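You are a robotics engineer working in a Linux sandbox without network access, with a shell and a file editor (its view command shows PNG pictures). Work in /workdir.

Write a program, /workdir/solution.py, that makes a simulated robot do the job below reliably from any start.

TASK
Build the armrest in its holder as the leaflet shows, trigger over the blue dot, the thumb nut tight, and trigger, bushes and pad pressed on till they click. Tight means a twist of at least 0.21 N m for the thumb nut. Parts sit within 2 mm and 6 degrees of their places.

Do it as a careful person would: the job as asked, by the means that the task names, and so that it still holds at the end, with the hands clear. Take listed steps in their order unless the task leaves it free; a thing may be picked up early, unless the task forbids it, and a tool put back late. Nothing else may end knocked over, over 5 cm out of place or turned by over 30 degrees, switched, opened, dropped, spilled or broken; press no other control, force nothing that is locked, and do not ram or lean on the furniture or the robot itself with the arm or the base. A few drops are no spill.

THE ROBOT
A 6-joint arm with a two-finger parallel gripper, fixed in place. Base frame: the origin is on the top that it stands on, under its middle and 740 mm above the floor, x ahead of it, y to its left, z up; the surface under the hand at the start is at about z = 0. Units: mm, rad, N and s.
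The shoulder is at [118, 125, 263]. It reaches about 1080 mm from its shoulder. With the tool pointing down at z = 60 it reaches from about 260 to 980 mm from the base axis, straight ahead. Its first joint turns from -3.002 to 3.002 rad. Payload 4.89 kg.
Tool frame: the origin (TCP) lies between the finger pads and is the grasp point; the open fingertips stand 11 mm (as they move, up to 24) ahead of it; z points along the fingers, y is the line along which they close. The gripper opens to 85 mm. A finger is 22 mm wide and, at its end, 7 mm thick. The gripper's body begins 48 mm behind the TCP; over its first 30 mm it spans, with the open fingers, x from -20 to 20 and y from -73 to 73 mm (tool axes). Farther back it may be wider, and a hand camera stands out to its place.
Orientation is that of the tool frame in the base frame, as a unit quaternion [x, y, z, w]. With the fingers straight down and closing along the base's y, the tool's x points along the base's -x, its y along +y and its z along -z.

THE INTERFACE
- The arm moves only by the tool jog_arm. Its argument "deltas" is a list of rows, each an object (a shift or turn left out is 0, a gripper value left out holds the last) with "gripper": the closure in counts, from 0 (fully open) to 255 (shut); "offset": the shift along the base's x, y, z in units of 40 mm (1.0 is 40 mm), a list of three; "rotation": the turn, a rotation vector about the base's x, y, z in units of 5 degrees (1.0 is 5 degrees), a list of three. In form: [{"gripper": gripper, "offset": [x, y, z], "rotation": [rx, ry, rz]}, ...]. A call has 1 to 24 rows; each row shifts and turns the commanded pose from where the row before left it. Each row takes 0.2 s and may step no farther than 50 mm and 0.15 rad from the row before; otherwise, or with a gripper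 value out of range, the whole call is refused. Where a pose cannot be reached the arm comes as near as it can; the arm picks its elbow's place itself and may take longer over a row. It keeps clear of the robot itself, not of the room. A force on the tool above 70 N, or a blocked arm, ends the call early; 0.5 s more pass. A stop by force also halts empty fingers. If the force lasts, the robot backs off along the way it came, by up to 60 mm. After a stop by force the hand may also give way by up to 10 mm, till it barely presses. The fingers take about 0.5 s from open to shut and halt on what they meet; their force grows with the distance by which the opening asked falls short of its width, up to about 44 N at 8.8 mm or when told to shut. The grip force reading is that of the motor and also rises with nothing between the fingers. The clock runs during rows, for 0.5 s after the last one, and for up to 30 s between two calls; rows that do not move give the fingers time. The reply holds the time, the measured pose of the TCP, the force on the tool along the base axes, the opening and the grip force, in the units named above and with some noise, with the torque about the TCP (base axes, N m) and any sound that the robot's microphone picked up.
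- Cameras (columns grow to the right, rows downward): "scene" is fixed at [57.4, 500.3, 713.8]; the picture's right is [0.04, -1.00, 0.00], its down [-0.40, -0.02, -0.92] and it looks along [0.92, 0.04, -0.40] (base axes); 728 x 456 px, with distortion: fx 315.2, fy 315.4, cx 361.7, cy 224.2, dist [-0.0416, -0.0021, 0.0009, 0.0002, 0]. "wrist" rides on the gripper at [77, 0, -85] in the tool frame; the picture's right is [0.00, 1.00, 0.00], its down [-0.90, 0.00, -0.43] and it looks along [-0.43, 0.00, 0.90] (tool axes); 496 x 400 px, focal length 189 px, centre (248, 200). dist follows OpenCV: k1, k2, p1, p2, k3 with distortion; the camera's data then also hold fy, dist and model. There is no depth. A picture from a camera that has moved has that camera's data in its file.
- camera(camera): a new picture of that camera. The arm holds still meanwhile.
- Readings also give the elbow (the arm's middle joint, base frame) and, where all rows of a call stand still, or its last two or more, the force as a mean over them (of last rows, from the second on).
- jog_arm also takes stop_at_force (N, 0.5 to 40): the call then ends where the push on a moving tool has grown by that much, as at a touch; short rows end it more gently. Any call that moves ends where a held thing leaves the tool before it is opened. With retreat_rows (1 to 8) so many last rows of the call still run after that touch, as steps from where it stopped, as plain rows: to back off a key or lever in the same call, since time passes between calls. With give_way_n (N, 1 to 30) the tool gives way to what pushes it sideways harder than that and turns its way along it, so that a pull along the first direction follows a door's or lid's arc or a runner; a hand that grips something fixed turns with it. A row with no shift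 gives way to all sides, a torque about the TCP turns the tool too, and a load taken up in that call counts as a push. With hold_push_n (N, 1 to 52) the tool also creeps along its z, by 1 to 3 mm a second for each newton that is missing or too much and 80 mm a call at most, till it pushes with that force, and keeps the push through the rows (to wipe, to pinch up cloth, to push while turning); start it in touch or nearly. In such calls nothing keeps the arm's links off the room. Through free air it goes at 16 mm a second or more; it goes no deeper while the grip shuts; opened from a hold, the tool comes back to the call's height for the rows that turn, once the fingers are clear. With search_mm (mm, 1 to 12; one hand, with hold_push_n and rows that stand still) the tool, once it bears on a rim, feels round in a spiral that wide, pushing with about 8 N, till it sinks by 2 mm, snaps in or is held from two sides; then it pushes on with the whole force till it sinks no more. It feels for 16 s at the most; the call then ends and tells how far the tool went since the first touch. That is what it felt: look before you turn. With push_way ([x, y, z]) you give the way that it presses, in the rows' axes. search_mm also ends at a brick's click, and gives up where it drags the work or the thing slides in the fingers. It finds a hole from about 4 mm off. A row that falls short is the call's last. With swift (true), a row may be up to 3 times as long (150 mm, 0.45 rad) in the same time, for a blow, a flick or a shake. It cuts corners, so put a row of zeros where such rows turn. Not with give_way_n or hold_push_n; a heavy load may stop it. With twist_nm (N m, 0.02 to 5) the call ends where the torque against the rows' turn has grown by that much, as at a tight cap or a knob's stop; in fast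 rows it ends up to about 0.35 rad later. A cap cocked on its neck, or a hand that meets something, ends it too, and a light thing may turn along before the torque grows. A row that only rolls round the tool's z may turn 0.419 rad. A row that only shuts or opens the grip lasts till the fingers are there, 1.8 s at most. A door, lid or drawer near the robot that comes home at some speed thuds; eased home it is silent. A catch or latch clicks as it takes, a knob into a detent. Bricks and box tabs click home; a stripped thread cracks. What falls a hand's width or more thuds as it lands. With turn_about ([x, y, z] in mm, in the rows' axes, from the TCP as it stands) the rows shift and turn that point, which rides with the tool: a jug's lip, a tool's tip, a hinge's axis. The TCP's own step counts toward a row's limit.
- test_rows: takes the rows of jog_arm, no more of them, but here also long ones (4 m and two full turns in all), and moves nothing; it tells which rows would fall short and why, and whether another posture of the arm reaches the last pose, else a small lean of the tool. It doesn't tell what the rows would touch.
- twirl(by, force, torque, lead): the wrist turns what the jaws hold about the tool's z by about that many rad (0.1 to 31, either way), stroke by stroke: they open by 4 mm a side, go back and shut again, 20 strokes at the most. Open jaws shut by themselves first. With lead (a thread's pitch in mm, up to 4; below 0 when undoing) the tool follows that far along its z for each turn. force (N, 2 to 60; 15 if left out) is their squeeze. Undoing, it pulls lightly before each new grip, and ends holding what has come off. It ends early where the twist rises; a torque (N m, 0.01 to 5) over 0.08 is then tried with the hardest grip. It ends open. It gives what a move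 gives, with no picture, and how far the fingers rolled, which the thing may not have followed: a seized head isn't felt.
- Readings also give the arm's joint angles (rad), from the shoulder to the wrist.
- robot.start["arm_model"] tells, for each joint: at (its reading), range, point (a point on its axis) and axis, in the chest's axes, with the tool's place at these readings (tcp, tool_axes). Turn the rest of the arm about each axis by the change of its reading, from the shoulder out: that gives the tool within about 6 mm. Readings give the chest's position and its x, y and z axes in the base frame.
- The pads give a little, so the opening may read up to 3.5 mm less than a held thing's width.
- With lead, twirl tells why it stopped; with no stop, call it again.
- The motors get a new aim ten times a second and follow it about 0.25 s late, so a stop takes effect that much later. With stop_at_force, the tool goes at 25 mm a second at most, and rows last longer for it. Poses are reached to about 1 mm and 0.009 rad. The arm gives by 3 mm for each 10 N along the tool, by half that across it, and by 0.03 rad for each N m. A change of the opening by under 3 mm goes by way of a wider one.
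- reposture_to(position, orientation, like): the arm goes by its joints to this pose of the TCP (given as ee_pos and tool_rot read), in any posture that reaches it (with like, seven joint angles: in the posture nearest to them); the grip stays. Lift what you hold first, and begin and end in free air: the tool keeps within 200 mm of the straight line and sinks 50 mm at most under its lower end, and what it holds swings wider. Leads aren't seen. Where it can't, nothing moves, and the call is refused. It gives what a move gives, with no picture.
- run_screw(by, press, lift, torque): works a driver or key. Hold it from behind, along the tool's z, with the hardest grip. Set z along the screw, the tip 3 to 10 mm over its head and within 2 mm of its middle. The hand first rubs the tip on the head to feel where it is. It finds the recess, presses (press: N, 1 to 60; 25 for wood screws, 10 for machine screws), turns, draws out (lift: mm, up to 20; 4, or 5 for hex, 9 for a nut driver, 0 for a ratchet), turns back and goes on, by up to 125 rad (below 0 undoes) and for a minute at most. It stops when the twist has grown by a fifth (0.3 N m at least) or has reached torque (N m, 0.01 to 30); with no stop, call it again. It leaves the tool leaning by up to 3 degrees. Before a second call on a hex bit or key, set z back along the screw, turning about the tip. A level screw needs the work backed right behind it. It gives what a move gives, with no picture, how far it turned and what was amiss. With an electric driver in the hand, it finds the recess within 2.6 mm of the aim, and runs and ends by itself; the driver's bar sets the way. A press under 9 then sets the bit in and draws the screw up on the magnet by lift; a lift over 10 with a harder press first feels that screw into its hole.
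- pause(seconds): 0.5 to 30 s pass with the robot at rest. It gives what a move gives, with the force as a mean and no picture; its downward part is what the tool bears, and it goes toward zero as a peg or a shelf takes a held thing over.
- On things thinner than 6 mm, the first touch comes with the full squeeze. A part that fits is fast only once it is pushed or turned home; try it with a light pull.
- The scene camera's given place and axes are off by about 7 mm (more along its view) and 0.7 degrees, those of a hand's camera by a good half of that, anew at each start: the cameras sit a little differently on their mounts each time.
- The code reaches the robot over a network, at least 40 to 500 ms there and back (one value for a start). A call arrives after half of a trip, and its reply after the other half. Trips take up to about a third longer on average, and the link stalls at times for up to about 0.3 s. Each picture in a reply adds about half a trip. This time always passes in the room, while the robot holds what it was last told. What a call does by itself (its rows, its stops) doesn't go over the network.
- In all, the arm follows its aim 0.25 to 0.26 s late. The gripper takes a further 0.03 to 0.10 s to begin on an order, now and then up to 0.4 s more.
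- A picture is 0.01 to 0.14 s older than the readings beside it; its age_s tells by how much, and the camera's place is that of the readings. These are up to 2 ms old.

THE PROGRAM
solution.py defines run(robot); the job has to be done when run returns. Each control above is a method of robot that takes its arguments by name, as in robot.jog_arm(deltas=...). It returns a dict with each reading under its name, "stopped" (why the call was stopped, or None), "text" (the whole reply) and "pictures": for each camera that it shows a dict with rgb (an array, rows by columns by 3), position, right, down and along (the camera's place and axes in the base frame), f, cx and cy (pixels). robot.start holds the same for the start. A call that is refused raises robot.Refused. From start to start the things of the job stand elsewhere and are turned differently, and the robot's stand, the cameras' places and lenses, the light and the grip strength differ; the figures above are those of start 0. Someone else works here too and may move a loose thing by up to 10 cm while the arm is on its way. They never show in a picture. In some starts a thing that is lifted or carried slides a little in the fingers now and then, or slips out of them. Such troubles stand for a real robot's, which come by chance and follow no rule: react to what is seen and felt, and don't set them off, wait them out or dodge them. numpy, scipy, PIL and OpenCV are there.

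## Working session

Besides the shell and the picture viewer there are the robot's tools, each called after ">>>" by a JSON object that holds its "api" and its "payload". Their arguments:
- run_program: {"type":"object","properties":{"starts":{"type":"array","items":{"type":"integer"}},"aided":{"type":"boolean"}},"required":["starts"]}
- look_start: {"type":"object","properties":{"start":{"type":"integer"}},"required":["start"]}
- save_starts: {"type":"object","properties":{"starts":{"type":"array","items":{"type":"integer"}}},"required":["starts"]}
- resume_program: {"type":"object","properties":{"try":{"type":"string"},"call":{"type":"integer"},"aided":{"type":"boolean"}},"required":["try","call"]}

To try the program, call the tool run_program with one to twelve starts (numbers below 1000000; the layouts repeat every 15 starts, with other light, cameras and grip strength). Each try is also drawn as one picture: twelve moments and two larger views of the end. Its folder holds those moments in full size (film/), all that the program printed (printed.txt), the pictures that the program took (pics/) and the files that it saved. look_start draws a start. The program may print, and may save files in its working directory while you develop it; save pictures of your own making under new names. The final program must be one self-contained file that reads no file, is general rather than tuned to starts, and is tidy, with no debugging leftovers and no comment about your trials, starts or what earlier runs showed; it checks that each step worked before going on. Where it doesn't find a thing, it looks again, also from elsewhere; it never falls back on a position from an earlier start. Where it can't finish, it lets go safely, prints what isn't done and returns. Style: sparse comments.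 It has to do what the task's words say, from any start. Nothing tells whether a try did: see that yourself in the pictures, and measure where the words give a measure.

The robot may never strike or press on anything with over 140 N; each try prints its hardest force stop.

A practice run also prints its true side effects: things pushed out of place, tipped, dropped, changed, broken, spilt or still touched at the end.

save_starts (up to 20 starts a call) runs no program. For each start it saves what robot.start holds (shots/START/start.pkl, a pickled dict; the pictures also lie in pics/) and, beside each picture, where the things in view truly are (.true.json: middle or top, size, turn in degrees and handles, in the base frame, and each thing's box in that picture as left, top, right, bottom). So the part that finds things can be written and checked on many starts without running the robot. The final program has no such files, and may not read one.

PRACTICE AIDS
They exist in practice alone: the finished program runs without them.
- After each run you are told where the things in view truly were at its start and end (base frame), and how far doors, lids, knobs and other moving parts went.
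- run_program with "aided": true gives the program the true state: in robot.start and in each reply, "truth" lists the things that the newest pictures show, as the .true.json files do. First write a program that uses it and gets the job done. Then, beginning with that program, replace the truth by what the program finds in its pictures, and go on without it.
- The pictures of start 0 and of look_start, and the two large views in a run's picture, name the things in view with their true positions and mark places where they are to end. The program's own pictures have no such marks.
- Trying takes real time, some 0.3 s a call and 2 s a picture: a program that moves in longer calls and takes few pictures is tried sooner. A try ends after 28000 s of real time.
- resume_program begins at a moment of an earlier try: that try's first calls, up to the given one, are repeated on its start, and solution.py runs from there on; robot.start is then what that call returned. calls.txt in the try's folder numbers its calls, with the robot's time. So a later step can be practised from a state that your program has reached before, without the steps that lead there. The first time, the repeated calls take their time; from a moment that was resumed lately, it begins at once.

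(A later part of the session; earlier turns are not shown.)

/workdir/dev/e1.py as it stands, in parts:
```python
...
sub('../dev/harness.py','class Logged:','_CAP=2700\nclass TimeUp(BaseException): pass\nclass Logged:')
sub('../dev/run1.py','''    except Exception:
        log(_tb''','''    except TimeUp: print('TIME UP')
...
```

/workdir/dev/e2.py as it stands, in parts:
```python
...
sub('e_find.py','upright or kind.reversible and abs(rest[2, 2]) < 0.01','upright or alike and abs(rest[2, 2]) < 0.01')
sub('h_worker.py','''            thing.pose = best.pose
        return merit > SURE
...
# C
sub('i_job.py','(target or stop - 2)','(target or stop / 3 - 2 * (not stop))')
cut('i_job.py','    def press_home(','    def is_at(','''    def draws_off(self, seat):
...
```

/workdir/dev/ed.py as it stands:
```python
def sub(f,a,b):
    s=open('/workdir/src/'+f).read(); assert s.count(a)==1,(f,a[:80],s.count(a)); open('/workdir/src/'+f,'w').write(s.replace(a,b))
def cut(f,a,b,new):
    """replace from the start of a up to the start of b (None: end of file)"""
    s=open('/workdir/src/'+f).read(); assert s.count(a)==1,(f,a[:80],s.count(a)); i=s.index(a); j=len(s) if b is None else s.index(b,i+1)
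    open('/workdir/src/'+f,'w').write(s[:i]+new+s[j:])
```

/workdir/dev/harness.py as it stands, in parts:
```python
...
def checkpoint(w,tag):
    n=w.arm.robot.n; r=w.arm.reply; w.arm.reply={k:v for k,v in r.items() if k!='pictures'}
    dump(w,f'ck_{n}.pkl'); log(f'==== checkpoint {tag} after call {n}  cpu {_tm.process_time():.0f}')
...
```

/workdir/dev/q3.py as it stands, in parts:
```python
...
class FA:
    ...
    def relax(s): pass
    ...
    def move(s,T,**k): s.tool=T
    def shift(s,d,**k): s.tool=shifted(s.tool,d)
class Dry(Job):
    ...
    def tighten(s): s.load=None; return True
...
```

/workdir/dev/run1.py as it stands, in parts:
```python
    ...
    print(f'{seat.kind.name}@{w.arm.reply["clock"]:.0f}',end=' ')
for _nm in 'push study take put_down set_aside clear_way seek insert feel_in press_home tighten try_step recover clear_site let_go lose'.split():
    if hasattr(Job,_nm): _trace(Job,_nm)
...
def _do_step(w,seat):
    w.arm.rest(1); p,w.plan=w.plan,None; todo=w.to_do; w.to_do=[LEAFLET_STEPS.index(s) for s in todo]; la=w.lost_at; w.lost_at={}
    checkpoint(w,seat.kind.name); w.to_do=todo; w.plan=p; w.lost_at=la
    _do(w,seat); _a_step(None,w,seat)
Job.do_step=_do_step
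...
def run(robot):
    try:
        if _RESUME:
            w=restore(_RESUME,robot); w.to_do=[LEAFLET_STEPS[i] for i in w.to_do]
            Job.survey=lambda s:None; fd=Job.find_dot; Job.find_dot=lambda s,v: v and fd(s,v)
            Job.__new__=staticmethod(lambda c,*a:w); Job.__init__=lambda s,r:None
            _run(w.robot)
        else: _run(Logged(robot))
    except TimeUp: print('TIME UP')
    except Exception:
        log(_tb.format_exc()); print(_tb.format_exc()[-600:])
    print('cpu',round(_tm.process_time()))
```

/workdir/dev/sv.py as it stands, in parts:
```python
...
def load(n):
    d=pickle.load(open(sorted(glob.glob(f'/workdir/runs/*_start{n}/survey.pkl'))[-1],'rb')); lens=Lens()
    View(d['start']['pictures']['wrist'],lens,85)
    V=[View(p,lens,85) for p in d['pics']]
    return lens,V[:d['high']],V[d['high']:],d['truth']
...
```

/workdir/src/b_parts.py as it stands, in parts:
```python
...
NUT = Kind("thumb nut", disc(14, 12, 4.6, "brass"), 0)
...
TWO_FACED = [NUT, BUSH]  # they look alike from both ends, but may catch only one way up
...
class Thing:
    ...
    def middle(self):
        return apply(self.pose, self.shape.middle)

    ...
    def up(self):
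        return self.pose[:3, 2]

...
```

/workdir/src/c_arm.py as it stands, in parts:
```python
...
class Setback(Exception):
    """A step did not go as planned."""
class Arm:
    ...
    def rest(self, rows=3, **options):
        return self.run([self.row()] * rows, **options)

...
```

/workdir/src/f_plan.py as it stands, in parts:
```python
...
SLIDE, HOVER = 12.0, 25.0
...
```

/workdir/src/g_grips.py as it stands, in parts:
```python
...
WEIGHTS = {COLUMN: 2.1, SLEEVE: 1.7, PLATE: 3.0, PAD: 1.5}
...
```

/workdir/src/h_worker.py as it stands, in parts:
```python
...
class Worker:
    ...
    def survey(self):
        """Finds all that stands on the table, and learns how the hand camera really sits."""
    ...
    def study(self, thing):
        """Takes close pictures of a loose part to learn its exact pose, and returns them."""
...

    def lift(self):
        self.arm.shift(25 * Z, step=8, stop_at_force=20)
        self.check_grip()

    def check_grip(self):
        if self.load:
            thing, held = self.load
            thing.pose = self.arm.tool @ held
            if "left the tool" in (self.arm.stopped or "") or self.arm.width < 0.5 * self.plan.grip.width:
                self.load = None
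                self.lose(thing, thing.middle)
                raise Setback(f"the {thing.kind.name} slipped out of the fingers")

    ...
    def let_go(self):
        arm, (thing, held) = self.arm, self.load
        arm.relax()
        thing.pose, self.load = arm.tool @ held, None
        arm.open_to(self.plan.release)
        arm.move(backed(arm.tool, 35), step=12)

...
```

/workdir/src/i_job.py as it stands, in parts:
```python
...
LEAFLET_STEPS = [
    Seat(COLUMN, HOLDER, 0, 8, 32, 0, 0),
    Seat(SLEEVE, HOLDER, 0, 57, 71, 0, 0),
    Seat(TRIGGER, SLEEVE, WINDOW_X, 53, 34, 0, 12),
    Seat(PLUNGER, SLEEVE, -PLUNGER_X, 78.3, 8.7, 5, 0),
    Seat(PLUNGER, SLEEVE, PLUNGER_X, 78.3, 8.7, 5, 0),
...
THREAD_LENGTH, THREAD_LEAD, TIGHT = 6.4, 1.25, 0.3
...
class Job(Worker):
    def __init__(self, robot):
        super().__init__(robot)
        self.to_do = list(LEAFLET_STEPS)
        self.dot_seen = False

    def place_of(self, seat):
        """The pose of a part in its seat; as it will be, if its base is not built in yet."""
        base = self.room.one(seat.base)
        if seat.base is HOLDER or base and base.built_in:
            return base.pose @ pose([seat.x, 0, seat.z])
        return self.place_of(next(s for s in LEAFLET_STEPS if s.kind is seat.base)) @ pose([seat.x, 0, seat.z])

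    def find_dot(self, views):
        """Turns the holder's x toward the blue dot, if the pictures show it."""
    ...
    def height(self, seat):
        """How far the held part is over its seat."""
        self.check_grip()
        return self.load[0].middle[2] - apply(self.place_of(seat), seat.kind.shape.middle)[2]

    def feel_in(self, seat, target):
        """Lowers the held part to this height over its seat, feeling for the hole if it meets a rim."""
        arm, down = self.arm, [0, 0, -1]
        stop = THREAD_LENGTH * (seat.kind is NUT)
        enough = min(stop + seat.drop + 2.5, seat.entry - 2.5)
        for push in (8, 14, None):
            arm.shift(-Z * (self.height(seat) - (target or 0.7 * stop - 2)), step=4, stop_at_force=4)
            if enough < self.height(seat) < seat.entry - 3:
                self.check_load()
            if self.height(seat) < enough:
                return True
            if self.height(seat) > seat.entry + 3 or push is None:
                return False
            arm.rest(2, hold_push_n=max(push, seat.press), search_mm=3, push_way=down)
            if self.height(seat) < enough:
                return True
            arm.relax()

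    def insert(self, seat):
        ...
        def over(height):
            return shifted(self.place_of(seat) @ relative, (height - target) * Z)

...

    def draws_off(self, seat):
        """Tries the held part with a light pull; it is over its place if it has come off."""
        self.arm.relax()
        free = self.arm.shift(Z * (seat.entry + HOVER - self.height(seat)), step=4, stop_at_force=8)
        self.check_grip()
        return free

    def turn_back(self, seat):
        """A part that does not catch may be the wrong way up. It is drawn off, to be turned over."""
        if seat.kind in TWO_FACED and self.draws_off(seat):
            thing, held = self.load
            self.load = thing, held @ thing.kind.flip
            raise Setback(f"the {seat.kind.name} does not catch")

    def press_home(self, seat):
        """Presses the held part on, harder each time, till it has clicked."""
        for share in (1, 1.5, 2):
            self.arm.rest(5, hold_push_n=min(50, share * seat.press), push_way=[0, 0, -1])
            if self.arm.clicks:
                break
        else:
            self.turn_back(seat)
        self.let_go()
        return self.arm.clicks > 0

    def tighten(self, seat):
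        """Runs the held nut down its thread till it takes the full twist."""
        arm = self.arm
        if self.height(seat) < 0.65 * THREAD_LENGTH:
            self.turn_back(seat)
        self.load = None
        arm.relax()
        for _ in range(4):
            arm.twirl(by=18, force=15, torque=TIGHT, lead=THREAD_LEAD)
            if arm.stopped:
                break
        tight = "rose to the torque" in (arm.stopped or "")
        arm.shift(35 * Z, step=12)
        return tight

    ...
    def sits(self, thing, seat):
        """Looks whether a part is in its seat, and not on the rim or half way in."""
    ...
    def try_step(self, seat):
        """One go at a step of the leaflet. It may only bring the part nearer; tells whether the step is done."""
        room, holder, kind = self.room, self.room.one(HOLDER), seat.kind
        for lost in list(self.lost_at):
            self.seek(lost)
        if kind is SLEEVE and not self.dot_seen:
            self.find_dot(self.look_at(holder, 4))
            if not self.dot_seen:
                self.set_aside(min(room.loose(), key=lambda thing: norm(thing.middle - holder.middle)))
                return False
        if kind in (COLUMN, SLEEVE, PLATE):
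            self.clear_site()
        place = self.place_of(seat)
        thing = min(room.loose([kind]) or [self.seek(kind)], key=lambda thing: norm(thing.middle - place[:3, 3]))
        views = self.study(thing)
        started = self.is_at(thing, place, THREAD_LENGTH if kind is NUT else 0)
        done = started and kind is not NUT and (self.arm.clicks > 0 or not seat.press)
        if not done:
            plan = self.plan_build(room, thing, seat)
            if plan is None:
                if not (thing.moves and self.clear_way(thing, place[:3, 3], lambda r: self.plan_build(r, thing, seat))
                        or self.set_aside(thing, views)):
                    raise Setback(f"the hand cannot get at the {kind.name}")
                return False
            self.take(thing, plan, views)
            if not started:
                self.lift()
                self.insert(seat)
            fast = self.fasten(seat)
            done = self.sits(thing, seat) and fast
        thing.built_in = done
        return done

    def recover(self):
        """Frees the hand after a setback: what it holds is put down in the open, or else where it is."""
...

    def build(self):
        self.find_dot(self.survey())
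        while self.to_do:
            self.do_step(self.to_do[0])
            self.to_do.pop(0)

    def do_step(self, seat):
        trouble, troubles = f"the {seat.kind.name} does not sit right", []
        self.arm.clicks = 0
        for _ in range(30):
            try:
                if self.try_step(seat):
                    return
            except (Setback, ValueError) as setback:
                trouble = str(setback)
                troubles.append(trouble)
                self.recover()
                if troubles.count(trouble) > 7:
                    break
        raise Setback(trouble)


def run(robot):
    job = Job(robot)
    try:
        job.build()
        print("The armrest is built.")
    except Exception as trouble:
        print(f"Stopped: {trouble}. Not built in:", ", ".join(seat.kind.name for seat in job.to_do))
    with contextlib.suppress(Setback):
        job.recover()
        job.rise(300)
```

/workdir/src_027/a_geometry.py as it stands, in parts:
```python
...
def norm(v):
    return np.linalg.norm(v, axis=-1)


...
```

View /workdir/v/a.png

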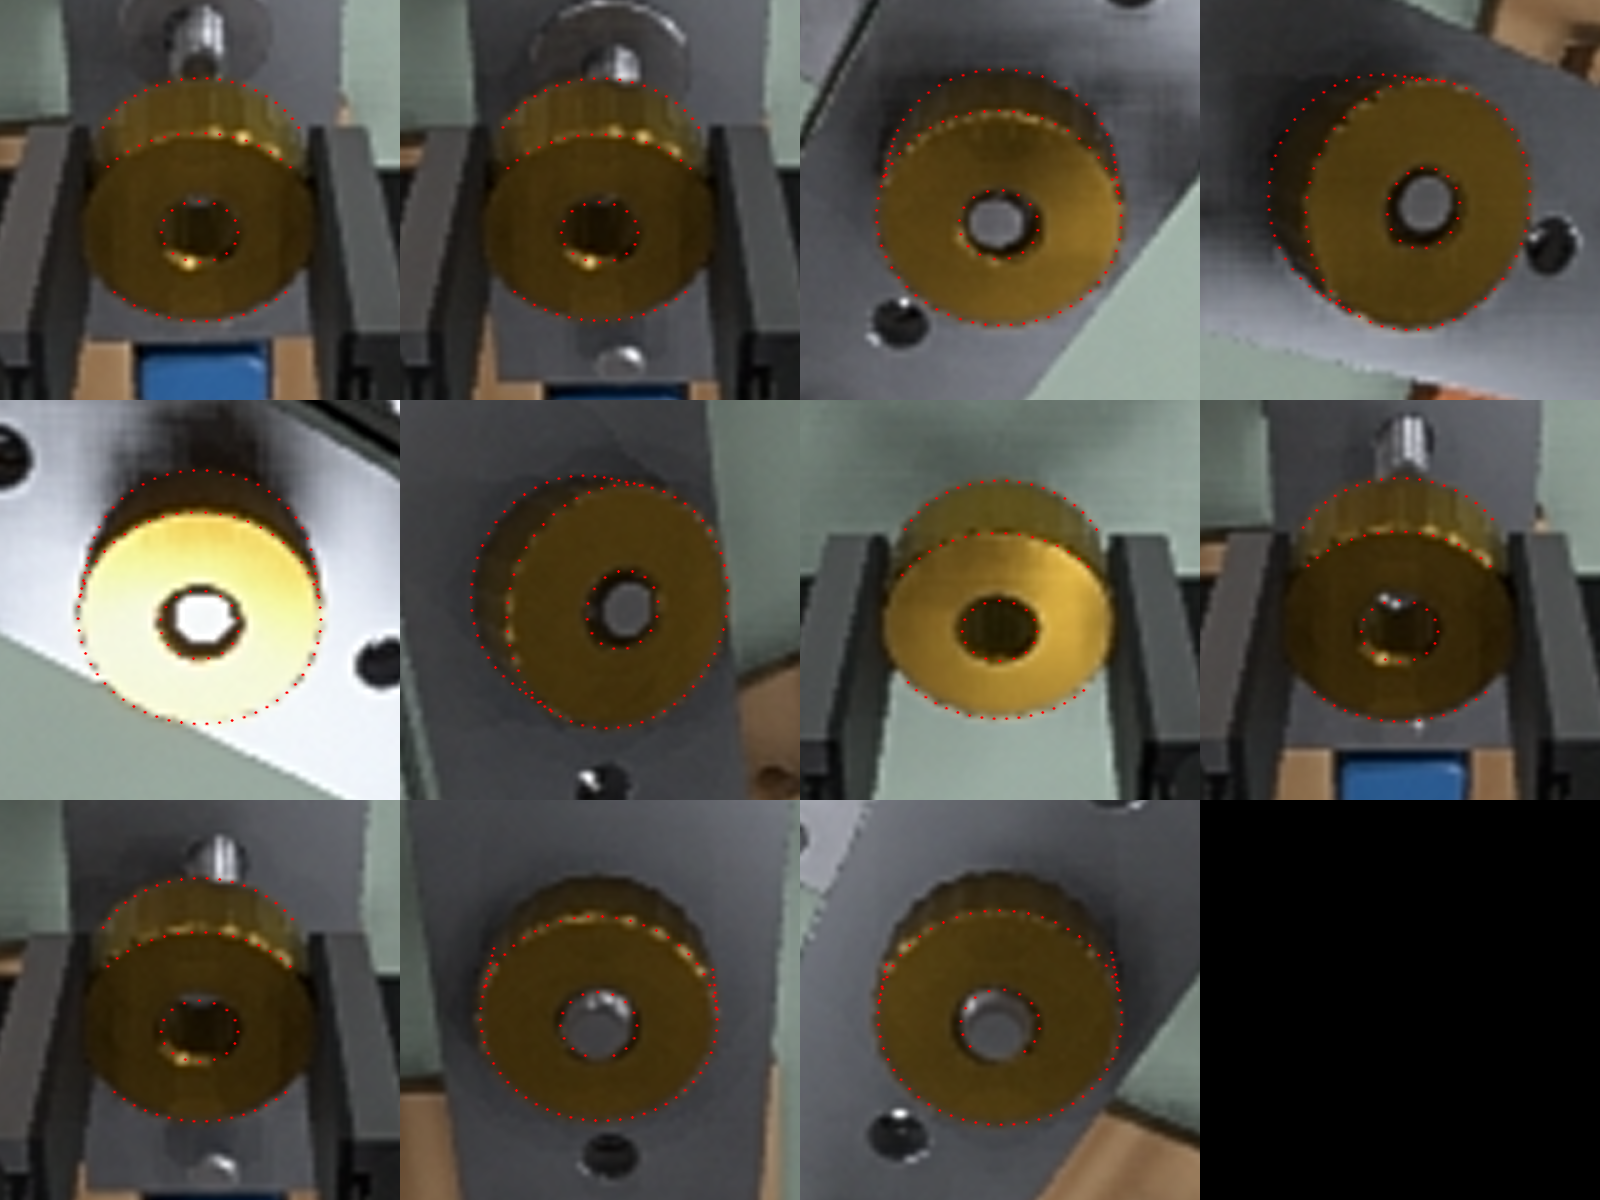

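```bash
cd /workdir/dev && cat > e3.py <<'EOF'
from ed import *
sub('i_job.py','(target or 0.7 * stop - 2)','(target or stop / 2 - 2)')
sub('i_job.py','0.65 * THREAD_LENGTH','0.8 * THREAD_LENGTH')
cut('i_job.py','    def draws_off(','    def press_home(','''    def turn_back(self, seat):
        """A part that does not catch may be the wrong way up. It is drawn off, to be turned over."""
        self.arm.relax()
        if seat.kind in TWO_FACED and self.comes_free(seat.entry + HOVER - self.height(seat)):
            thing, held = self.load
            self.load = thing, held @ thing.kind.flip
            raise Setback(f"the {seat.kind.name} does not catch")

''')
cut('h_worker.py','    def lift(','    def check_grip','''    def comes_free(self, height):
        """Lifts the held part, but puts it back if it is fast on the armrest, whose weight then tells."""
        arm, thing, start = self.arm, self.load[0], self.arm.tool
        on_armrest = thing.middle[2] > 100
        lifted = arm.shift(height * Z, step=8, stop_at_force=20)
        self.check_grip()
        if not on_armrest or lifted and arm.rest(4) and -arm.force[2] < WEIGHTS.get(thing.kind, 0.3) + 1:
            return True
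        arm.move(start, step=4, stop_at_force=10)
        self.check_grip()
        return False

    def lift(self):
        if not self.comes_free(25.0):
            self.let_go()
            raise Setback("a part is stuck in the wrong place")

''')
sub('i_job.py','''        self.to_do = list(LEAFLET_STEPS)
''','''        self.to_do, self.done = list(LEAFLET_STEPS), []
        self.disturbed = False
''')
sub('i_job.py','''            if not started:
                self.lift()
''','''            self.disturbed = True
            if not started:
                self.lift()
''')
sub('i_job.py','''        thing.built_in = done
        return done
''','''        if done:
            thing.built_in, self.disturbed = True, False
            self.done.append((thing, self.to_do.pop(0)))

    def undone(self, thing, seat):
        """After a failed go at a step, looks whether that has moved the loose-fitting part before it."""
        last, before = self.done[-1]
        if before.press or before.kind is NUT or norm(thing.middle - self.place_of(seat)[:3, 3]) < 100:
            return False
        self.disturbed = False
        if not (self.sits(last, before) or self.sits(last, before)):
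            last.built_in = False
            self.to_do.insert(0, self.done.pop()[1])
        return not last.built_in
''')
sub('i_job.py','''        views = self.study(thing)
        started''','''        if self.disturbed and self.done and self.undone(thing, seat):
            return
        views = self.study(thing)
        started''')
sub('i_job.py','''It may only bring the part nearer; tells whether the step is done."""''','''It may only bring the part nearer."""''')
sub('i_job.py','''holder.middle)))
                return False
''','''holder.middle)))
                return
''')
sub('i_job.py','''get at the {kind.name}")
                return False
''','''get at the {kind.name}")
                return
''')
cut('i_job.py','    def build(self)','def run(','''    def build(self):
        self.find_dot(self.survey())
        while self.to_do:
            self.do_step(self.to_do[0])

    def do_step(self, seat):
        """Tries a step till it is done, or till an earlier one has to be done again."""
        trouble, troubles = f"the {seat.kind.name} does not sit right", []
        self.arm.clicks = 0
        while self.to_do[:1] == [seat]:
            self.goes[seat] += 1
            if self.goes[seat] > 30 or troubles.count(trouble) > (3 if self.lost_at else 7):
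                raise Setback(trouble)
            try:
                self.try_step(seat)
            except (Setback, ValueError) as setback:
                trouble = str(setback)
                troubles.append(trouble)
                self.recover()


''')
sub('i_job.py','''        self.disturbed = False
        self.dot_seen = False
''','''        self.goes = collections.Counter()
        self.dot_seen = self.disturbed = False
''')
sub('../dev/run1.py','''la=w.lost_at; w.lost_at={}
    checkpoint(w,seat.kind.name); w.to_do=todo; w.plan=p; w.lost_at=la''','''la=w.lost_at; w.lost_at={}
    gs,w.goes=w.goes,None; dn=w.done; w.done=[(t,LEAFLET_STEPS.index(s)) for t,s in dn]
    checkpoint(w,seat.kind.name); w.to_do=todo; w.plan=p; w.lost_at=la; w.goes=gs; w.done=dn''')
sub('../dev/run1.py','''w.to_do=[LEAFLET_STEPS[i] for i in w.to_do]
''','''w.to_do=[LEAFLET_STEPS[i] for i in w.to_do]; w.goes=collections.Counter(); w.disturbed=False
            w.done=[(t,LEAFLET_STEPS[i]) for t,i in getattr(w,'done',[])]
''')
sub('../dev/run1.py',"let_go lose'","let_go lose undone comes_free turn_back'")
EOF
python3 e3.py && cd .. && dev/mkd.sh && sed -n '/    def sits/,$p' src/i_job.py; cat dev/q3.py | head -40
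```

```text
    def sits(self, thing, seat):
        """Looks whether a part is in its seat, and not on the rim or half way in."""
        room = self.room
        thing.pose = self.place_of(seat)
        views = self.look_at(thing)
        self.follow(room.one(seat.base), views)
        wanted, fitted = self.place_of(seat), []
        for share in (0, 0.5, 1):
            thing.pose = shifted(wanted, share * seat.entry * Z)
            fit([thing], views, (4, 3, 2), stiffness([3, 3, 3], [1.5, 1.5, 5]), room.things)
            fitted.append(thing.pose)
        likeliest(thing, fitted, views, room.things)
        right_way_up = thing.kind is not PLUNGER or ball_vote(thing, views, room.things) > -0.3
        return self.is_at(thing, wanted) and edge_support(thing, views, room.things) > 0.35 and right_way_up

    def fasten(self, seat):
        """Finishes a step with the part in its place, lets go, and tells whether the part felt fast."""
        if seat.kind is NUT:
            return self.tighten(seat)
        if seat.press:
            return self.press_home(seat)
        self.let_go()
        return True

    def try_step(self, seat):
        """One go at a step of the leaflet. It may only bring the part nearer."""
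        room, holder, kind = self.room, self.room.one(HOLDER), seat.kind
        for lost in list(self.lost_at):
            self.seek(lost)
        if kind is SLEEVE and not self.dot_seen:
            self.find_dot(self.look_at(holder, 4))
            if not self.dot_seen:
                self.set_aside(min(room.loose(), key=lambda thing: norm(thing.middle - holder.middle)))
                return
        if kind in (COLUMN, SLEEVE, PLATE):
            self.clear_site()
        place = self.place_of(seat)
        thing = min(room.loose([kind]) or [self.seek(kind)], key=lambda thing: norm(thing.middle - place[:3, 3]))
        if self.disturbed and self.done and self.undone(thing, seat):
            return
        views = self.study(thing)
        started = self.is_at(thing, place, THREAD_LENGTH if kind is NUT else 0)
        done = started and kind is not NUT and (self.arm.clicks > 0 or not seat.press)
        if not done:
            plan = self.plan_build(room, thing, seat)
            if plan is None:
                if not (thing.moves and self.clear_way(thing, place[:3, 3], lambda r: self.plan_build(r, thing, seat))
                        or self.set_aside(thing, views)):
                    raise Setback(f"the hand cannot get at the {kind.name}")
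                return
            self.take(thing, plan, views)
            self.disturbed = True
            if not started:
                self.lift()
                self.insert(seat)
            fast = self.fasten(seat)
            done = self.sits(thing, seat) and fast
        if done:
            thing.built_in, self.disturbed = True, False
            self.done.append((thing, self.to_do.pop(0)))

    def undone(self, thing, seat):
        """After a failed go at a step, looks whether that has moved the loose-fitting part before it."""
        last, before = self.done[-1]
        if before.press or before.kind is NUT or norm(thing.middle - self.place_of(seat)[:3, 3]) < 100:
            return False
        self.disturbed = False
        if not (self.sits(last, before) or self.sits(last, before)):
            last.built_in = False
            self.to_do.insert(0, self.done.pop()[1])
        return not last.built_in

    def recover(self):
        """Frees the hand after a setback: what it holds is put down in the open, or else where it is."""
        arm, room = self.arm, self.room
        arm.relax()
        if self.load:
            thing, held = self.load
            grip = copy.copy(self.plan.grip)
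            grip.pose = inverse(held)
            try:
                goals, extra = resting_goals(room, thing, stances_of(thing.kind))
                costs = reach_costs(thing.kind, [grip], goals)[:, 0] + extra - 10 * goals[:, 2, 2]
                costs = crowding_costs(room, thing, grip, goals, costs, 25.0)[0]
                self.put_down(goals[costs.argmin()])
            except Setback:
                if self.load:
                    arm.shift(-Z * arm.place[2], step=5, stop_at_force=4)
                    self.let_go()

    def build(self):
        self.find_dot(self.survey())
        while self.to_do:
            self.do_step(self.to_do[0])

    def do_step(self, seat):
        """Tries a step till it is done, or till an earlier one has to be done again."""
        trouble, troubles = f"the {seat.kind.name} does not sit right", []
        self.arm.clicks = 0
        while self.to_do[:1] == [seat]:
            self.goes[seat] += 1
            if self.goes[seat] > 30 or troubles.count(trouble) > (3 if self.lost_at else 7):
                raise Setback(trouble)
            try:
                self.try_step(seat)
            except (Setback, ValueError) as setback:
                trouble = str(setback)
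                troubles.append(trouble)
                self.recover()


def run(robot):
    job = Job(robot)
    try:
        job.build()
        print("The armrest is built.")
    except Exception as trouble:
        print(f"Stopped: {trouble}. Not built in:", ", ".join(seat.kind.name for seat in job.to_do))
    with contextlib.suppress(Setback):
        job.recover()
        job.rise(300)
# dry run of the planning logic
import sys,time; sys.path.insert(0,'/workdir')
import solution as S
from solution import *
S.log=lambda *a:None
class FA:
    def __init__(s): s.tool=pose([550,0,300],DOWN); s.width=85.; s.clicks=0; s.counts=0; s.stopped=None
    place=property(lambda s:s.tool[:3,3])
    def relax(s): pass
    def open_to(s,w): s.width=w
    def move(s,T,**k): s.tool=T
    def shift(s,d,**k): s.tool=shifted(s.tool,d)
class Dry(Job):
    def __init__(s,room): s.room=room; s.to_do=list(LEAFLET_STEPS); s.dot_seen=True; s.lost_at={}; s.arm=FA(); s.load=None; s.out=[]
    def go(s,goal):
        if plan_path(s.room,s.arm.tool,goal,s.arm.width,s.load) is None: s.out.append('NOPATH')
        s.arm.tool=goal
    def study(s,t):
        s.arm.width=85.
        v=plan_views(s.room,s.arm.tool,t.middle,115+.6*t.shape.radius,2)
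        if len(v)<2: s.out.append('NOVIEW')
        for T in v: s.go(T)
        return [1]
    def take(s,t,plan,views):
        t.pose=plan.start; s.go(backed(t.pose@plan.grip.pose,35)); s.arm.tool=shifted(t.pose@plan.grip.pose,25*Z); s.arm.width=plan.grip.width; s.load=t,inverse(plan.grip.pose); s.plan=plan
    def put_down(s,goal):
        t=s.load[0]; s.go(shifted(goal,HOVER*Z)@inverse(s.load[1])); t.pose=goal; t.pose=tipped_over(t) if t.kind in SLABS and t.up[2]>.2 else shifted(t.pose,-Z*t.corners[:,2].min()); t.moves+=1; s.out.append(f'aside({t.kind.name} c{s.plan.cost:.0f} {goal[:3,3].round()})'); s.load=None; s.arm.tool=backed(goal@s.plan.grip.pose,35)
    def insert(s,seat):
        s.go(shifted(s.plan.goal,(seat.entry+HOVER)*Z)@inverse(s.load[1])); s.out.append(f'{seat.kind.name[:7]}:{s.plan.cost:.0f}'); s.arm.tool=backed(s.plan.goal@s.plan.grip.pose,35)
    def press_home(s,*a): s.load=None; return True
    def lift(s): pass
    def let_go(s): s.load=None
    def tighten(s): s.load=None; return True
    def sits(s,t,seat): t.pose=s.place_of(seat); return True
    def recover(s): s.load=None; raise Setback('stuck')
    def push(s,t,e):
        if e is None: return False
        s.arm.width=0.; s.go(shifted(e[0],20*Z)); d=e[1][:3,3]-e[0][:3,3]; s.arm.tool=shifted(e[1],45*Z)
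        s.out.append(f'push({t.kind.name} {d.round()} lean{np.degrees(np.arccos(-e[0][2,2])):.0f})'); t.pose=shifted(t.pose,d*.8); return True
for n in map(int,sys.argv[1:]):
```

```bash
cd /workdir/dev && python3 - <<'EOF'
from ed import *
sub('../dev/q3.py','s.load=None; s.out=[]','s.load=None; s.out=[]; s.done=[]; s.disturbed=False; s.goes=collections.Counter()')
sub('../dev/q3.py','def tighten(s):','def tighten(s,*a):')
EOF
sed -n '41,$p' q3.py
```

```text
    w=Dry(undump(f'/workdir/dev/rooms/{n}.pkl')['room']); t0=time.time()
    while w.to_do:
        try: S._do(w,w.to_do[0])
        except Setback as e:
            w.out.append(f'FAIL {e}'); t=w.room.loose([w.to_do[0].kind])[0]; t.pose=w.place_of(w.to_do[0]); t.built_in=True
        w.to_do.pop(0)
    print(n%15,f'{time.time()-t0:.0f}s',' '.join(w.out),flush=True)
```

```bash
cd /workdir/dev && python3 - <<'EOF'
from ed import *
sub('../dev/q3.py','''t.built_in=True
        w.to_do.pop(0)''','''t.built_in=True; w.to_do.pop(0)''')
EOF
(python3 q3.py 15 17 19 21 23 25 27 > /tmp/a1 2>&1 & python3 q3.py 16 18 20 22 24 26 28 29 > /tmp/a2 2>&1; wait); cat /tmp/a1 /tmp/a2 | sed 's/  */ /g' | cut -c1-700
```

```text
0 69s aside(arm pad c1 [521. 336. 0.]) column:0 aside(sleeve c9 [309. 208. 0.]) sleeve:1 trigger:0 ball pl:6 ball pl:1 glide r:1 aside(swivel plate c23 [282. 422. 18.]) aside(swivel plate c12 [313. 214. 16.]) swivel :0 washer:2 aside(thumb nut c9 [490. 486. 3.]) thumb n:0 pad bus:0 pad bus:0 arm pad:0
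2 28s aside(thumb nut c1 [418. 434. 0.]) aside(sleeve c1 [592. 402. 0.]) push(arm pad [-115. -33. 4.] lean45) aside(arm pad c6 [328. 284. 0.]) column:8 sleeve:1 trigger:0 ball pl:1 ball pl:1 glide r:1 swivel :0 washer:1 thumb n:0 pad bus:0 pad bus:0 arm pad:0
4 35s push(arm pad [-110. 48. 4.] lean45) push(arm pad [-110. 48. 4.] lean25) aside(arm pad c1 [ 903. -195. 0.]) column:3 sleeve:2 trigger:0 ball pl:1 ball pl:1 glide r:1 swivel :1 washer:1 aside(thumb nut c2 [585. 208. 0.]) thumb n:0 pad bus:1 pad bus:0 arm pad:0
6 18s aside(arm pad c8 [487. 421. 0.]) column:8 sleeve:5 trigger:0 ball pl:1 ball pl:1 glide r:1 swivel :1 washer:1 thumb n:0 pad bus:1 pad bus:0 arm pad:0
8 8s column:0 sleeve:1 aside(trigger c3 [475. 377. 0.]) trigger:0 ball pl:2 ball pl:1 glide r:1 swivel :0 washer:1 thumb n:0 pad bus:0 pad bus:2 arm pad:1
10 42s aside(ball plunger c0 [455. 366. 0.]) push(arm pad [-117. -27. 4.] lean35) push(arm pad [-117. -27. 4.] lean25) aside(arm pad c3 [454. 186. 0.]) column:3 aside(sleeve c1 [660. 308. 0.]) sleeve:1 trigger:0 ball pl:1 ball pl:1 glide r:1 swivel :0 washer:1 thumb n:2 pad bus:0 pad bus:0 arm pad:0
12 10s aside(arm pad c5 [538. 452. 0.]) column:5 sleeve:1 trigger:0 ball pl:3 ball pl:1 glide r:1 swivel :0 washer:1 thumb n:0 pad bus:1 pad bus:0 arm pad:0
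1 29s push(arm pad [-120. 3. 4.] lean35) column:0 sleeve:4 aside(trigger c10 [414. 382. 0.]) trigger:0 ball pl:1 ball pl:1 glide r:1 swivel :0 washer:1 thumb n:0 pad bus:0 pad bus:0 aside(arm pad c6 [534. 292. 0.]) arm pad:0
3 14s aside(ball plunger c4 [ 331. -497. 0.]) aside(ball plunger c1 [543. 521. 0.]) aside(swivel plate c1 [394. 331. 0.]) column:0 sleeve:1 trigger:1 ball pl:1 ball pl:1 glide r:1 swivel :0 washer:1 thumb n:0 aside(pad bush c4 [458. 394. 0.]) pad bus:0 pad bus:0 arm pad:0
5 23s aside(thumb nut c0 [ -10. -705. 0.]) aside(arm pad c1 [ 109. -614. 0.]) column:0 sleeve:1 trigger:0 ball pl:1 ball pl:1 glide r:1 swivel :1 washer:1 thumb n:0 pad bus:0 pad bus:0 arm pad:0
7 17s aside(pad bush c0 [752. 34. 0.]) column:0 sleeve:1 trigger:1 ball pl:1 ball pl:1 glide r:3 swivel :1 washer:1 thumb n:2 pad bus:0 pad bus:0 arm pad:0
9 14s aside(pad bush c1 [568. 278. 0.]) column:0 sleeve:4 trigger:3 ball pl:1 ball pl:1 glide r:1 swivel :0 washer:1 thumb n:0 pad bus:0 pad bus:0 arm pad:3
11 20s aside(pad bush c0 [ 126. -602. 0.]) column:0 sleeve:1 trigger:3 ball pl:1 ball pl:1 glide r:1 swivel :0 washer:1 thumb n:0 pad bus:3 pad bus:0 aside(arm pad c5 [ 66. -602. 0.]) arm pad:1
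13 20s aside(arm pad c2 [594. 470. 0.]) column:0 aside(sleeve c9 [351. 404. 0.]) sleeve:1 trigger:3 ball pl:1 ball pl:1 glide r:1 swivel :0 washer:1 thumb n:5 pad bus:0 pad bus:1 arm pad:0
14 16s column:8 aside(sleeve c9 [563. 304. 0.]) sleeve:1 trigger:0 ball pl:2 ball pl:4 glide r:1 swivel :0 washer:1 thumb n:0 pad bus:0 pad bus:0 arm pad:3
```

>>> {"api": "run_program", "payload": {"starts": [48,49,51,54,55,56,58,59,60,62]}}

```text
start 48: the program ran to its end; ended at 749 s after 380 calls; force stops 0; side effects: none; picture: runs/029_start48/film.png
truly, at the start (base frame, mm): armrest column middle [770.0, 138.0, 72.0], turned 152.0 degrees; armrest sleeve middle [930.0, 196.0, 68.0], turned 66.0 degrees; ball plunger middle [547.0, 100.0, 16.0], turned 140.0 degrees; ball plunger middle [491.0, 96.0, 16.0], turned 115.0 degrees; glide ring middle [329.0, -139.0, 26.0], turned -140.0 degrees; swivel plate middle [586.0, 56.0, 9.0], turned -141.0 degrees; steel washer middle [515.0, -81.0, 25.0], turned -140.0 degrees; height trigger middle [573.0, 260.0, 22.0], turned -82.0 degrees; thumb nut middle [563.0, -145.0, 18.0], turned 145.0 degrees; pad bush middle [394.0, -269.0, 20.0], turned 29.0 degrees; pad bush middle [213.0, -125.0, 8.0], turned 49.0 degrees; soft arm pad middle [709.0, 329.0, 23.0], turned 170.0 degrees; small parts board middle [449.0, -143.0, 15.0], turned -140.0 degrees; leaflet middle [751.0, -197.0, 133.0], turned -135.0 degrees
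truly, at the end (base frame, mm): armrest column middle [536.0, 122.0, 90.0], turned -135.0 degrees; armrest sleeve middle [930.0, 196.0, 68.0], turned 66.0 degrees; ball plunger middle [457.0, 395.0, 8.0], turned -157.0 degrees; glide ring middle [329.0, -139.0, 26.0], turned -140.0 degrees; swivel plate middle [330.0, 271.0, 9.0], turned -140.0 degrees; steel washer middle [515.0, -81.0, 25.0], turned -140.0 degrees; height trigger middle [573.0, 260.0, 22.0], turned -82.0 degrees; thumb nut middle [563.0, -145.0, 18.0], turned 145.0 degrees; pad bush middle [394.0, -269.0, 20.0], turned 29.0 degrees; pad bush middle [213.0, -125.0, 8.0], turned 49.0 degrees; soft arm pad middle [709.0, 329.0, 23.0], turned 170.0 degrees; small parts board middle [449.0, -143.0, 15.0], turned -140.0 degrees; sleeve board middle [834.0, 234.0, 19.0], turned -124.0 degrees; leaflet middle [751.0, -197.0, 133.0], turned -135.0 degrees
Stopped: the column is not to be found. Not built in: column, sleeve, trigger, ball plunger, ball plunger, glide ring, swivel plate, washer, thumb nut, pad bush, pad bush, arm pad
cpu 198

start 49: the program ran to its end; ended at 1037 s after 481 calls; force stops 0; side effects: none; picture: runs/029_start49/film.png
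truly, at the start (base frame, mm): armrest column middle [821.0, -634.0, 60.0], turned -104.0 degrees; armrest sleeve middle [681.0, -458.0, 56.0], turned -2.0 degrees; ball plunger middle [361.0, -244.0, 8.0], turned 72.0 degrees; ball plunger middle [598.0, -179.0, 20.0], turned -81.0 degrees; glide ring middle [528.0, -72.0, 26.0], turned 139.0 degrees; swivel plate middle [648.0, -77.0, 15.0], turned -61.0 degrees; steel washer middle [615.0, -247.0, 25.0], turned 139.0 degrees; height trigger middle [464.0, -184.0, 34.0], turned -172.0 degrees; thumb nut middle [856.0, -390.0, 6.0], turned 85.0 degrees; pad bush middle [557.0, -511.0, 8.0], turned 120.0 degrees; pad bush middle [548.0, -171.0, 20.0], turned 129.0 degrees; soft arm pad middle [1012.0, -412.0, 23.0], turned 69.0 degrees; grease tin middle [170.0, -353.0, 36.0], turned 135.0 degrees; leaflet middle [430.0, -588.0, 133.0], turned 133.0 degrees
truly, at the end (base frame, mm): armrest column middle [756.0, -389.0, 68.0], turned -45.0 degrees; armrest sleeve middle [773.0, -405.0, 113.0], turned 135.0 degrees; swivel plate middle [756.0, -388.0, 157.0], turned -45.0 degrees; steel washer middle [746.0, -380.0, 163.0], turned 131.0 degrees; height trigger middle [813.0, -445.0, 132.0], turned 135.0 degrees; thumb nut middle [856.0, -390.0, 6.0], turned 85.0 degrees; pad bush middle [557.0, -511.0, 8.0], turned 120.0 degrees; pad bush middle [548.0, -171.0, 20.0], turned 129.0 degrees; soft arm pad middle [574.0, 106.0, 15.0], turned -40.0 degrees; sleeve board middle [962.0, -571.0, 19.0], turned 143.0 degrees
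column@284 sleeve@339 trigger@401 ball plunger@451 ball plunger@504 glide ring@561 swivel plate@613 Stopped: the washer is not where it was. Not built in: washer, thumb nut, pad bush, pad bush, arm pad
cpu 171

start 51: the program ran to its end; ended at 899 s after 468 calls; force stops 0; side effects: none; picture: runs/029_start51/film.png
truly, at the start (base frame, mm): armrest column middle [967.0, 56.0, 11.0], turned 17.0 degrees; armrest sleeve middle [1065.0, 170.0, 68.0], turned 148.0 degrees; ball plunger middle [714.0, -19.0, 8.0], turned 103.0 degrees; ball plunger middle [772.0, 290.0, 8.0], turned 159.0 degrees; glide ring middle [473.0, 157.0, 26.0], turned 174.0 degrees; swivel plate middle [677.0, 225.0, 16.0], turned -88.0 degrees; steel washer middle [645.0, 65.0, 25.0], turned 174.0 degrees; height trigger middle [459.0, 250.0, 22.0], turned 10.0 degrees; thumb nut middle [828.0, 2.0, 6.0], turned 13.0 degrees; pad bush middle [807.0, 133.0, 8.0], turned -29.0 degrees; pad bush middle [527.0, 54.0, 20.0], turned -119.0 degrees; soft arm pad middle [1012.0, 414.0, 23.0], turned 66.0 degrees; grease tin middle [370.0, -180.0, 36.0], turned 180.0 degrees; small parts board middle [555.0, 69.0, 15.0], turned 174.0 degrees; leaflet middle [823.0, -181.0, 133.0], turned 179.0 degrees
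truly, at the end (base frame, mm): armrest column middle [810.0, 210.0, 68.0], turned -180.0 degrees; armrest sleeve middle [834.0, 210.0, 113.0], turned 180.0 degrees; soft arm pad middle [810.0, 210.0, 170.0], turned -1.0 degrees; sleeve board middle [1039.0, 265.0, 19.0], turned -168.0 degrees; small parts board middle [555.0, 69.0, 15.0], turned 174.0 degrees; leaflet middle [823.0, -181.0, 133.0], turned 179.0 degrees
column@211 sleeve@265 trigger@316 ball plunger@364 ball plunger@410 glide ring@453 swivel plate@502 washer@546 thumb nut@743 pad bush@799 pad bush@848 arm pad@898 The armrest is built.
cpu 85

start 54: the program ran to its end; ended at 993 s after 520 calls; force stops 0; side effects: none; picture: runs/029_start54/film.png
truly, at the start (base frame, mm): armrest column middle [856.0, -43.0, 60.0], turned -119.0 degrees; armrest sleeve middle [1052.0, -147.0, 68.0], turned 137.0 degrees; ball plunger middle [643.0, 117.0, 20.0], turned -17.0 degrees; glide ring middle [473.0, 124.0, 26.0], turned 167.0 degrees; swivel plate middle [437.0, -58.0, 21.0], turned 137.0 degrees; steel washer middle [632.0, 11.0, 25.0], turned 167.0 degrees; height trigger middle [769.0, -22.0, 22.0], turned 165.0 degrees; thumb nut middle [556.0, -24.0, 18.0], turned 69.0 degrees; pad bush middle [862.0, 18.0, 16.0], turned -151.0 degrees; pad bush middle [630.0, -193.0, 8.0], turned -133.0 degrees; soft arm pad middle [1035.0, 149.0, 15.0], turned -166.0 degrees; grease tin middle [370.0, -330.0, 36.0], turned 180.0 degrees
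truly, at the end (base frame, mm): armrest column middle [810.0, 60.0, 68.0], turned 179.0 degrees; armrest sleeve middle [834.0, 59.0, 113.0], turned 179.0 degrees; swivel plate middle [811.0, 60.0, 157.0], turned 178.0 degrees; soft arm pad middle [811.0, 60.0, 170.0], turned 179.0 degrees; small parts board middle [543.0, 26.0, 15.0], turned 167.0 degrees; sleeve board middle [1044.0, -84.0, 19.0], turned -172.0 degrees; leaflet middle [810.0, -329.0, 133.0], turned 180.0 degrees
column@254 sleeve@307 trigger@361 ball plunger@414 ball plunger@479 glide ring@522 swivel plate@565 washer@616 thumb nut@810 pad bush@863 pad bush@940 arm pad@992 The armrest is built.
cpu 82

start 55: the program ran to its end; ended at 1451 s after 718 calls; force stops 0; side effects: none; picture: runs/029_start55/film.png
truly, at the start (base frame, mm): armrest column middle [1088.0, 96.0, 72.0], turned 7.0 degrees; armrest sleeve middle [856.0, 142.0, 56.0], turned 4.0 degrees; ball plunger middle [725.0, -125.0, 8.0], turned -13.0 degrees; glide ring middle [468.0, 7.0, 26.0], turned -177.0 degrees; swivel plate middle [877.0, -75.0, 9.0], turned -96.0 degrees; steel washer middle [652.0, -58.0, 25.0], turned -177.0 degrees; height trigger middle [430.0, -78.0, 22.0], turned 170.0 degrees; thumb nut middle [754.0, 7.0, 11.0], turned -96.0 degrees; pad bush middle [394.0, -23.0, 8.0], turned 165.0 degrees; pad bush middle [621.0, 115.0, 8.0], turned -154.0 degrees; soft arm pad middle [1031.0, 225.0, 24.0], turned 101.0 degrees; small parts board middle [563.0, -68.0, 15.0], turned -177.0 degrees
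truly, at the end (base frame, mm): armrest column middle [810.0, 60.0, 68.0], turned 0.0 degrees; armrest sleeve middle [834.0, 60.0, 113.0], turned -180.0 degrees; swivel plate middle [810.0, 60.0, 157.0], turned 180.0 degrees; soft arm pad middle [810.0, 60.0, 170.0], turned 180.0 degrees; small parts board middle [563.0, -68.0, 15.0], turned -177.0 degrees; sleeve board middle [1084.0, 92.0, 19.0], turned -170.0 degrees; leaflet middle [785.0, -325.0, 133.0], turned 177.0 degrees
column@432 sleeve@528 trigger@583 ball plunger@865 ball plunger@912 glide ring@960 swivel plate@1008 washer@1052 thumb nut@1292 pad bush@1345 pad bush@1397 arm pad@1450 The armrest is built.
cpu 138

start 56: the program ran to its end; ended at 1079 s after 531 calls; force stops 0; side effects: none; picture: runs/029_start56/film.png
truly, at the start (base frame, mm): armrest column middle [420.0, 49.0, 72.0], turned 140.0 degrees; armrest sleeve middle [451.0, -192.0, 56.0], turned 54.0 degrees; ball plunger middle [220.0, -475.0, 8.0], turned 88.0 degrees; ball plunger middle [458.0, -687.0, 20.0], turned -52.0 degrees; glide ring middle [328.0, -662.0, 26.0], turned -89.0 degrees; swivel plate middle [513.0, -475.0, 21.0], turned 120.0 degrees; steel washer middle [398.0, -481.0, 25.0], turned -89.0 degrees; height trigger middle [362.0, -329.0, 22.0], turned -16.0 degrees; thumb nut middle [417.0, -737.0, 6.0], turned -152.0 degrees; pad bush middle [283.0, -625.0, 15.0], turned -16.0 degrees; pad bush middle [294.0, -401.0, 16.0], turned -53.0 degrees; soft arm pad middle [312.0, 42.0, 27.0], turned -86.0 degrees; small parts board middle [405.0, -571.0, 15.0], turned -89.0 degrees; leaflet middle [679.0, -340.0, 133.0], turned -90.0 degrees
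truly, at the end (base frame, mm): soft arm pad middle [290.0, -339.0, 170.0], turned 89.0 degrees; small parts board middle [406.0, -571.0, 15.0], turned -89.0 degrees
column@233 sleeve@289 trigger@356 ball plunger@402 ball plunger@470 glide ring@519 swivel plate@564 washer@612 thumb nut@861 pad bush@915 pad bush@970 arm pad@1078 The armrest is built.
cpu 95

start 58: the program ran to its end; ended at 1795 s after 958 calls; force stops 4, the hardest at 89 N; side effects: none; picture: runs/029_start58/film.png
truly, at the start (base frame, mm): armrest column middle [803.0, 78.0, 60.0], turned -130.0 degrees; armrest sleeve middle [1121.0, 136.0, 68.0], turned -78.0 degrees; ball plunger middle [547.0, 75.0, 20.0], turned 171.0 degrees; ball plunger middle [626.0, 79.0, 20.0], turned -110.0 degrees; glide ring middle [499.0, 214.0, 26.0], turned 175.0 degrees; swivel plate middle [911.0, 49.0, 9.0], turned 83.0 degrees; steel washer middle [672.0, 124.0, 25.0], turned 175.0 degrees; height trigger middle [450.0, 231.0, 22.0], turned 37.0 degrees; thumb nut middle [910.0, 212.0, 12.0], turned -33.0 degrees; pad bush middle [734.0, 180.0, 8.0], turned -121.0 degrees; pad bush middle [576.0, 263.0, 8.0], turned -104.0 degrees; soft arm pad middle [811.0, 331.0, 19.0], turned -178.0 degrees; small parts board middle [582.0, 127.0, 15.0], turned 175.0 degrees
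truly, at the end (base frame, mm): armrest column middle [860.0, 260.0, 68.0], turned 180.0 degrees; armrest sleeve middle [884.0, 260.0, 113.0], turned -179.0 degrees; swivel plate middle [860.0, 261.0, 157.0], turned -178.0 degrees; pad bush middle [810.0, 259.0, 163.0], turned -95.0 degrees; soft arm pad middle [510.0, 360.0, 14.0], turned -96.0 degrees
column@215 sleeve@553 trigger@607 ball plunger@655 ball plunger@1008 glide ring@1051 swivel plate@1093 washer@1134 thumb nut@1333 pad bush@1431 pad bush@1481 Stopped: the arm pad is not where it was. Not built in: arm pad
cpu 195

start 59: the program ran to its end; ended at 1030 s after 500 calls; force stops 0; side effects: none; picture: runs/029_start59/film.png
truly, at the start (base frame, mm): armrest column middle [1120.0, 115.0, 72.0], turned 75.0 degrees; armrest sleeve middle [1098.0, -95.0, 68.0], turned 95.0 degrees; ball plunger middle [730.0, 123.0, 8.0], turned 81.0 degrees; ball plunger middle [814.0, -22.0, 8.0], turned 4.0 degrees; glide ring middle [446.0, 56.0, 26.0], turned 179.0 degrees; swivel plate middle [532.0, -101.0, 33.0], turned 179.0 degrees; steel washer middle [624.0, -24.0, 25.0], turned 179.0 degrees; height trigger middle [888.0, -77.0, 22.0], turned -151.0 degrees; thumb nut middle [508.0, -175.0, 6.0], turned 162.0 degrees; pad bush middle [578.0, 137.0, 8.0], turned -136.0 degrees; pad bush middle [577.0, -161.0, 8.0], turned 18.0 degrees; soft arm pad middle [1005.0, 125.0, 26.0], turned -114.0 degrees; small parts board middle [534.0, -26.0, 15.0], turned 179.0 degrees
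truly, at the end (base frame, mm): armrest column middle [810.0, 60.0, 68.0], turned 0.0 degrees; armrest sleeve middle [833.0, 60.0, 113.0], turned 179.0 degrees; soft arm pad middle [810.0, 60.0, 170.0], turned 179.0 degrees; sleeve board middle [1070.0, 10.0, 19.0], turned -179.0 degrees; small parts board middle [534.0, -26.0, 15.0], turned 179.0 degrees; leaflet middle [685.0, -310.0, 133.0], turned -179.0 degrees
column@202 sleeve@355 trigger@405 ball plunger@474 ball plunger@528 glide ring@574 swivel plate@621 washer@665 thumb nut@866 pad bush@918 pad bush@970 arm pad@1028 The armrest is built.
cpu 88

start 60: the program ran to its end; ended at 548 s after 223 calls; force stops 0; side effects: none; picture: runs/029_start60/film.png
truly, at the start (base frame, mm): armrest column middle [901.0, -75.0, 60.0], turned 26.0 degrees; armrest sleeve middle [1112.0, 74.0, 68.0], turned -68.0 degrees; ball plunger middle [732.0, 157.0, 8.0], turned 80.0 degrees; ball plunger middle [724.0, 32.0, 20.0], turned -9.0 degrees; glide ring middle [504.0, 111.0, 26.0], turned -176.0 degrees; swivel plate middle [722.0, -80.0, 17.0], turned -176.0 degrees; steel washer middle [689.0, 49.0, 25.0], turned -176.0 degrees; height trigger middle [603.0, 164.0, 22.0], turned -91.0 degrees; thumb nut middle [731.0, 216.0, 13.0], turned -147.0 degrees; pad bush middle [498.0, -84.0, 20.0], turned -13.0 degrees; pad bush middle [687.0, 221.0, 8.0], turned 150.0 degrees; soft arm pad middle [909.0, 195.0, 24.0], turned -75.0 degrees; small parts board middle [600.0, 38.0, 15.0], turned -176.0 degrees; grease tin middle [370.0, -230.0, 36.0], turned 180.0 degrees
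truly, at the end (base frame, mm): 
column@354 Stopped: the hand cannot get at the sleeve. Not built in: sleeve, trigger, ball plunger, ball plunger, glide ring, swivel plate, washer, thumb nut, pad bush, pad bush, arm pad
cpu 171

start 62: the program ran to its end; ended at 1708 s after 763 calls; force stops 0; side effects: none; picture: runs/029_start62/film.png
truly, at the start (base frame, mm): armrest column middle [810.0, 75.0, 11.0], turned 86.0 degrees; armrest sleeve middle [908.0, 149.0, 69.0], turned -158.0 degrees; ball plunger middle [684.0, 202.0, 8.0], turned -35.0 degrees; glide ring middle [448.0, 93.0, 26.0], turned -171.0 degrees; swivel plate middle [790.0, -83.0, 9.0], turned -173.0 degrees; steel washer middle [637.0, 48.0, 25.0], turned -171.0 degrees; height trigger middle [545.0, -54.0, 34.0], turned -23.0 degrees; thumb nut middle [754.0, 153.0, 14.0], turned 81.0 degrees; pad bush middle [488.0, 211.0, 8.0], turned -2.0 degrees; pad bush middle [730.0, 45.0, 8.0], turned -127.0 degrees; soft arm pad middle [1077.0, 294.0, 23.0], turned -41.0 degrees; small parts board middle [549.0, 28.0, 15.0], turned -171.0 degrees; grease tin middle [370.0, -230.0, 36.0], turned 180.0 degrees
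truly, at the end (base frame, mm): armrest column middle [810.0, 160.0, 68.0], turned 0.0 degrees; armrest sleeve middle [834.0, 160.0, 113.0], turned -179.0 degrees; swivel plate middle [810.0, 159.0, 157.0], turned -178.0 degrees; height trigger middle [890.0, 161.0, 132.0], turned 1.0 degrees; thumb nut middle [810.0, 160.0, 163.0], turned 24.0 degrees; pad bush middle [860.0, 161.0, 163.0], turned -41.0 degrees; pad bush middle [760.0, 158.0, 163.0], turned -114.0 degrees; soft arm pad middle [1060.0, 287.0, 22.0], turned -11.0 degrees; sleeve board middle [1030.0, 151.0, 19.0], turned 177.0 degrees
column@373 sleeve@439 trigger@497 ball plunger@578 ball plunger@626 glide ring@675 swivel plate@867 washer@943 thumb nut@1390 pad bush@1444 pad bush@1570 Stopped: the hand cannot get at the arm pad. Not built in: arm pad
cpu 211
```

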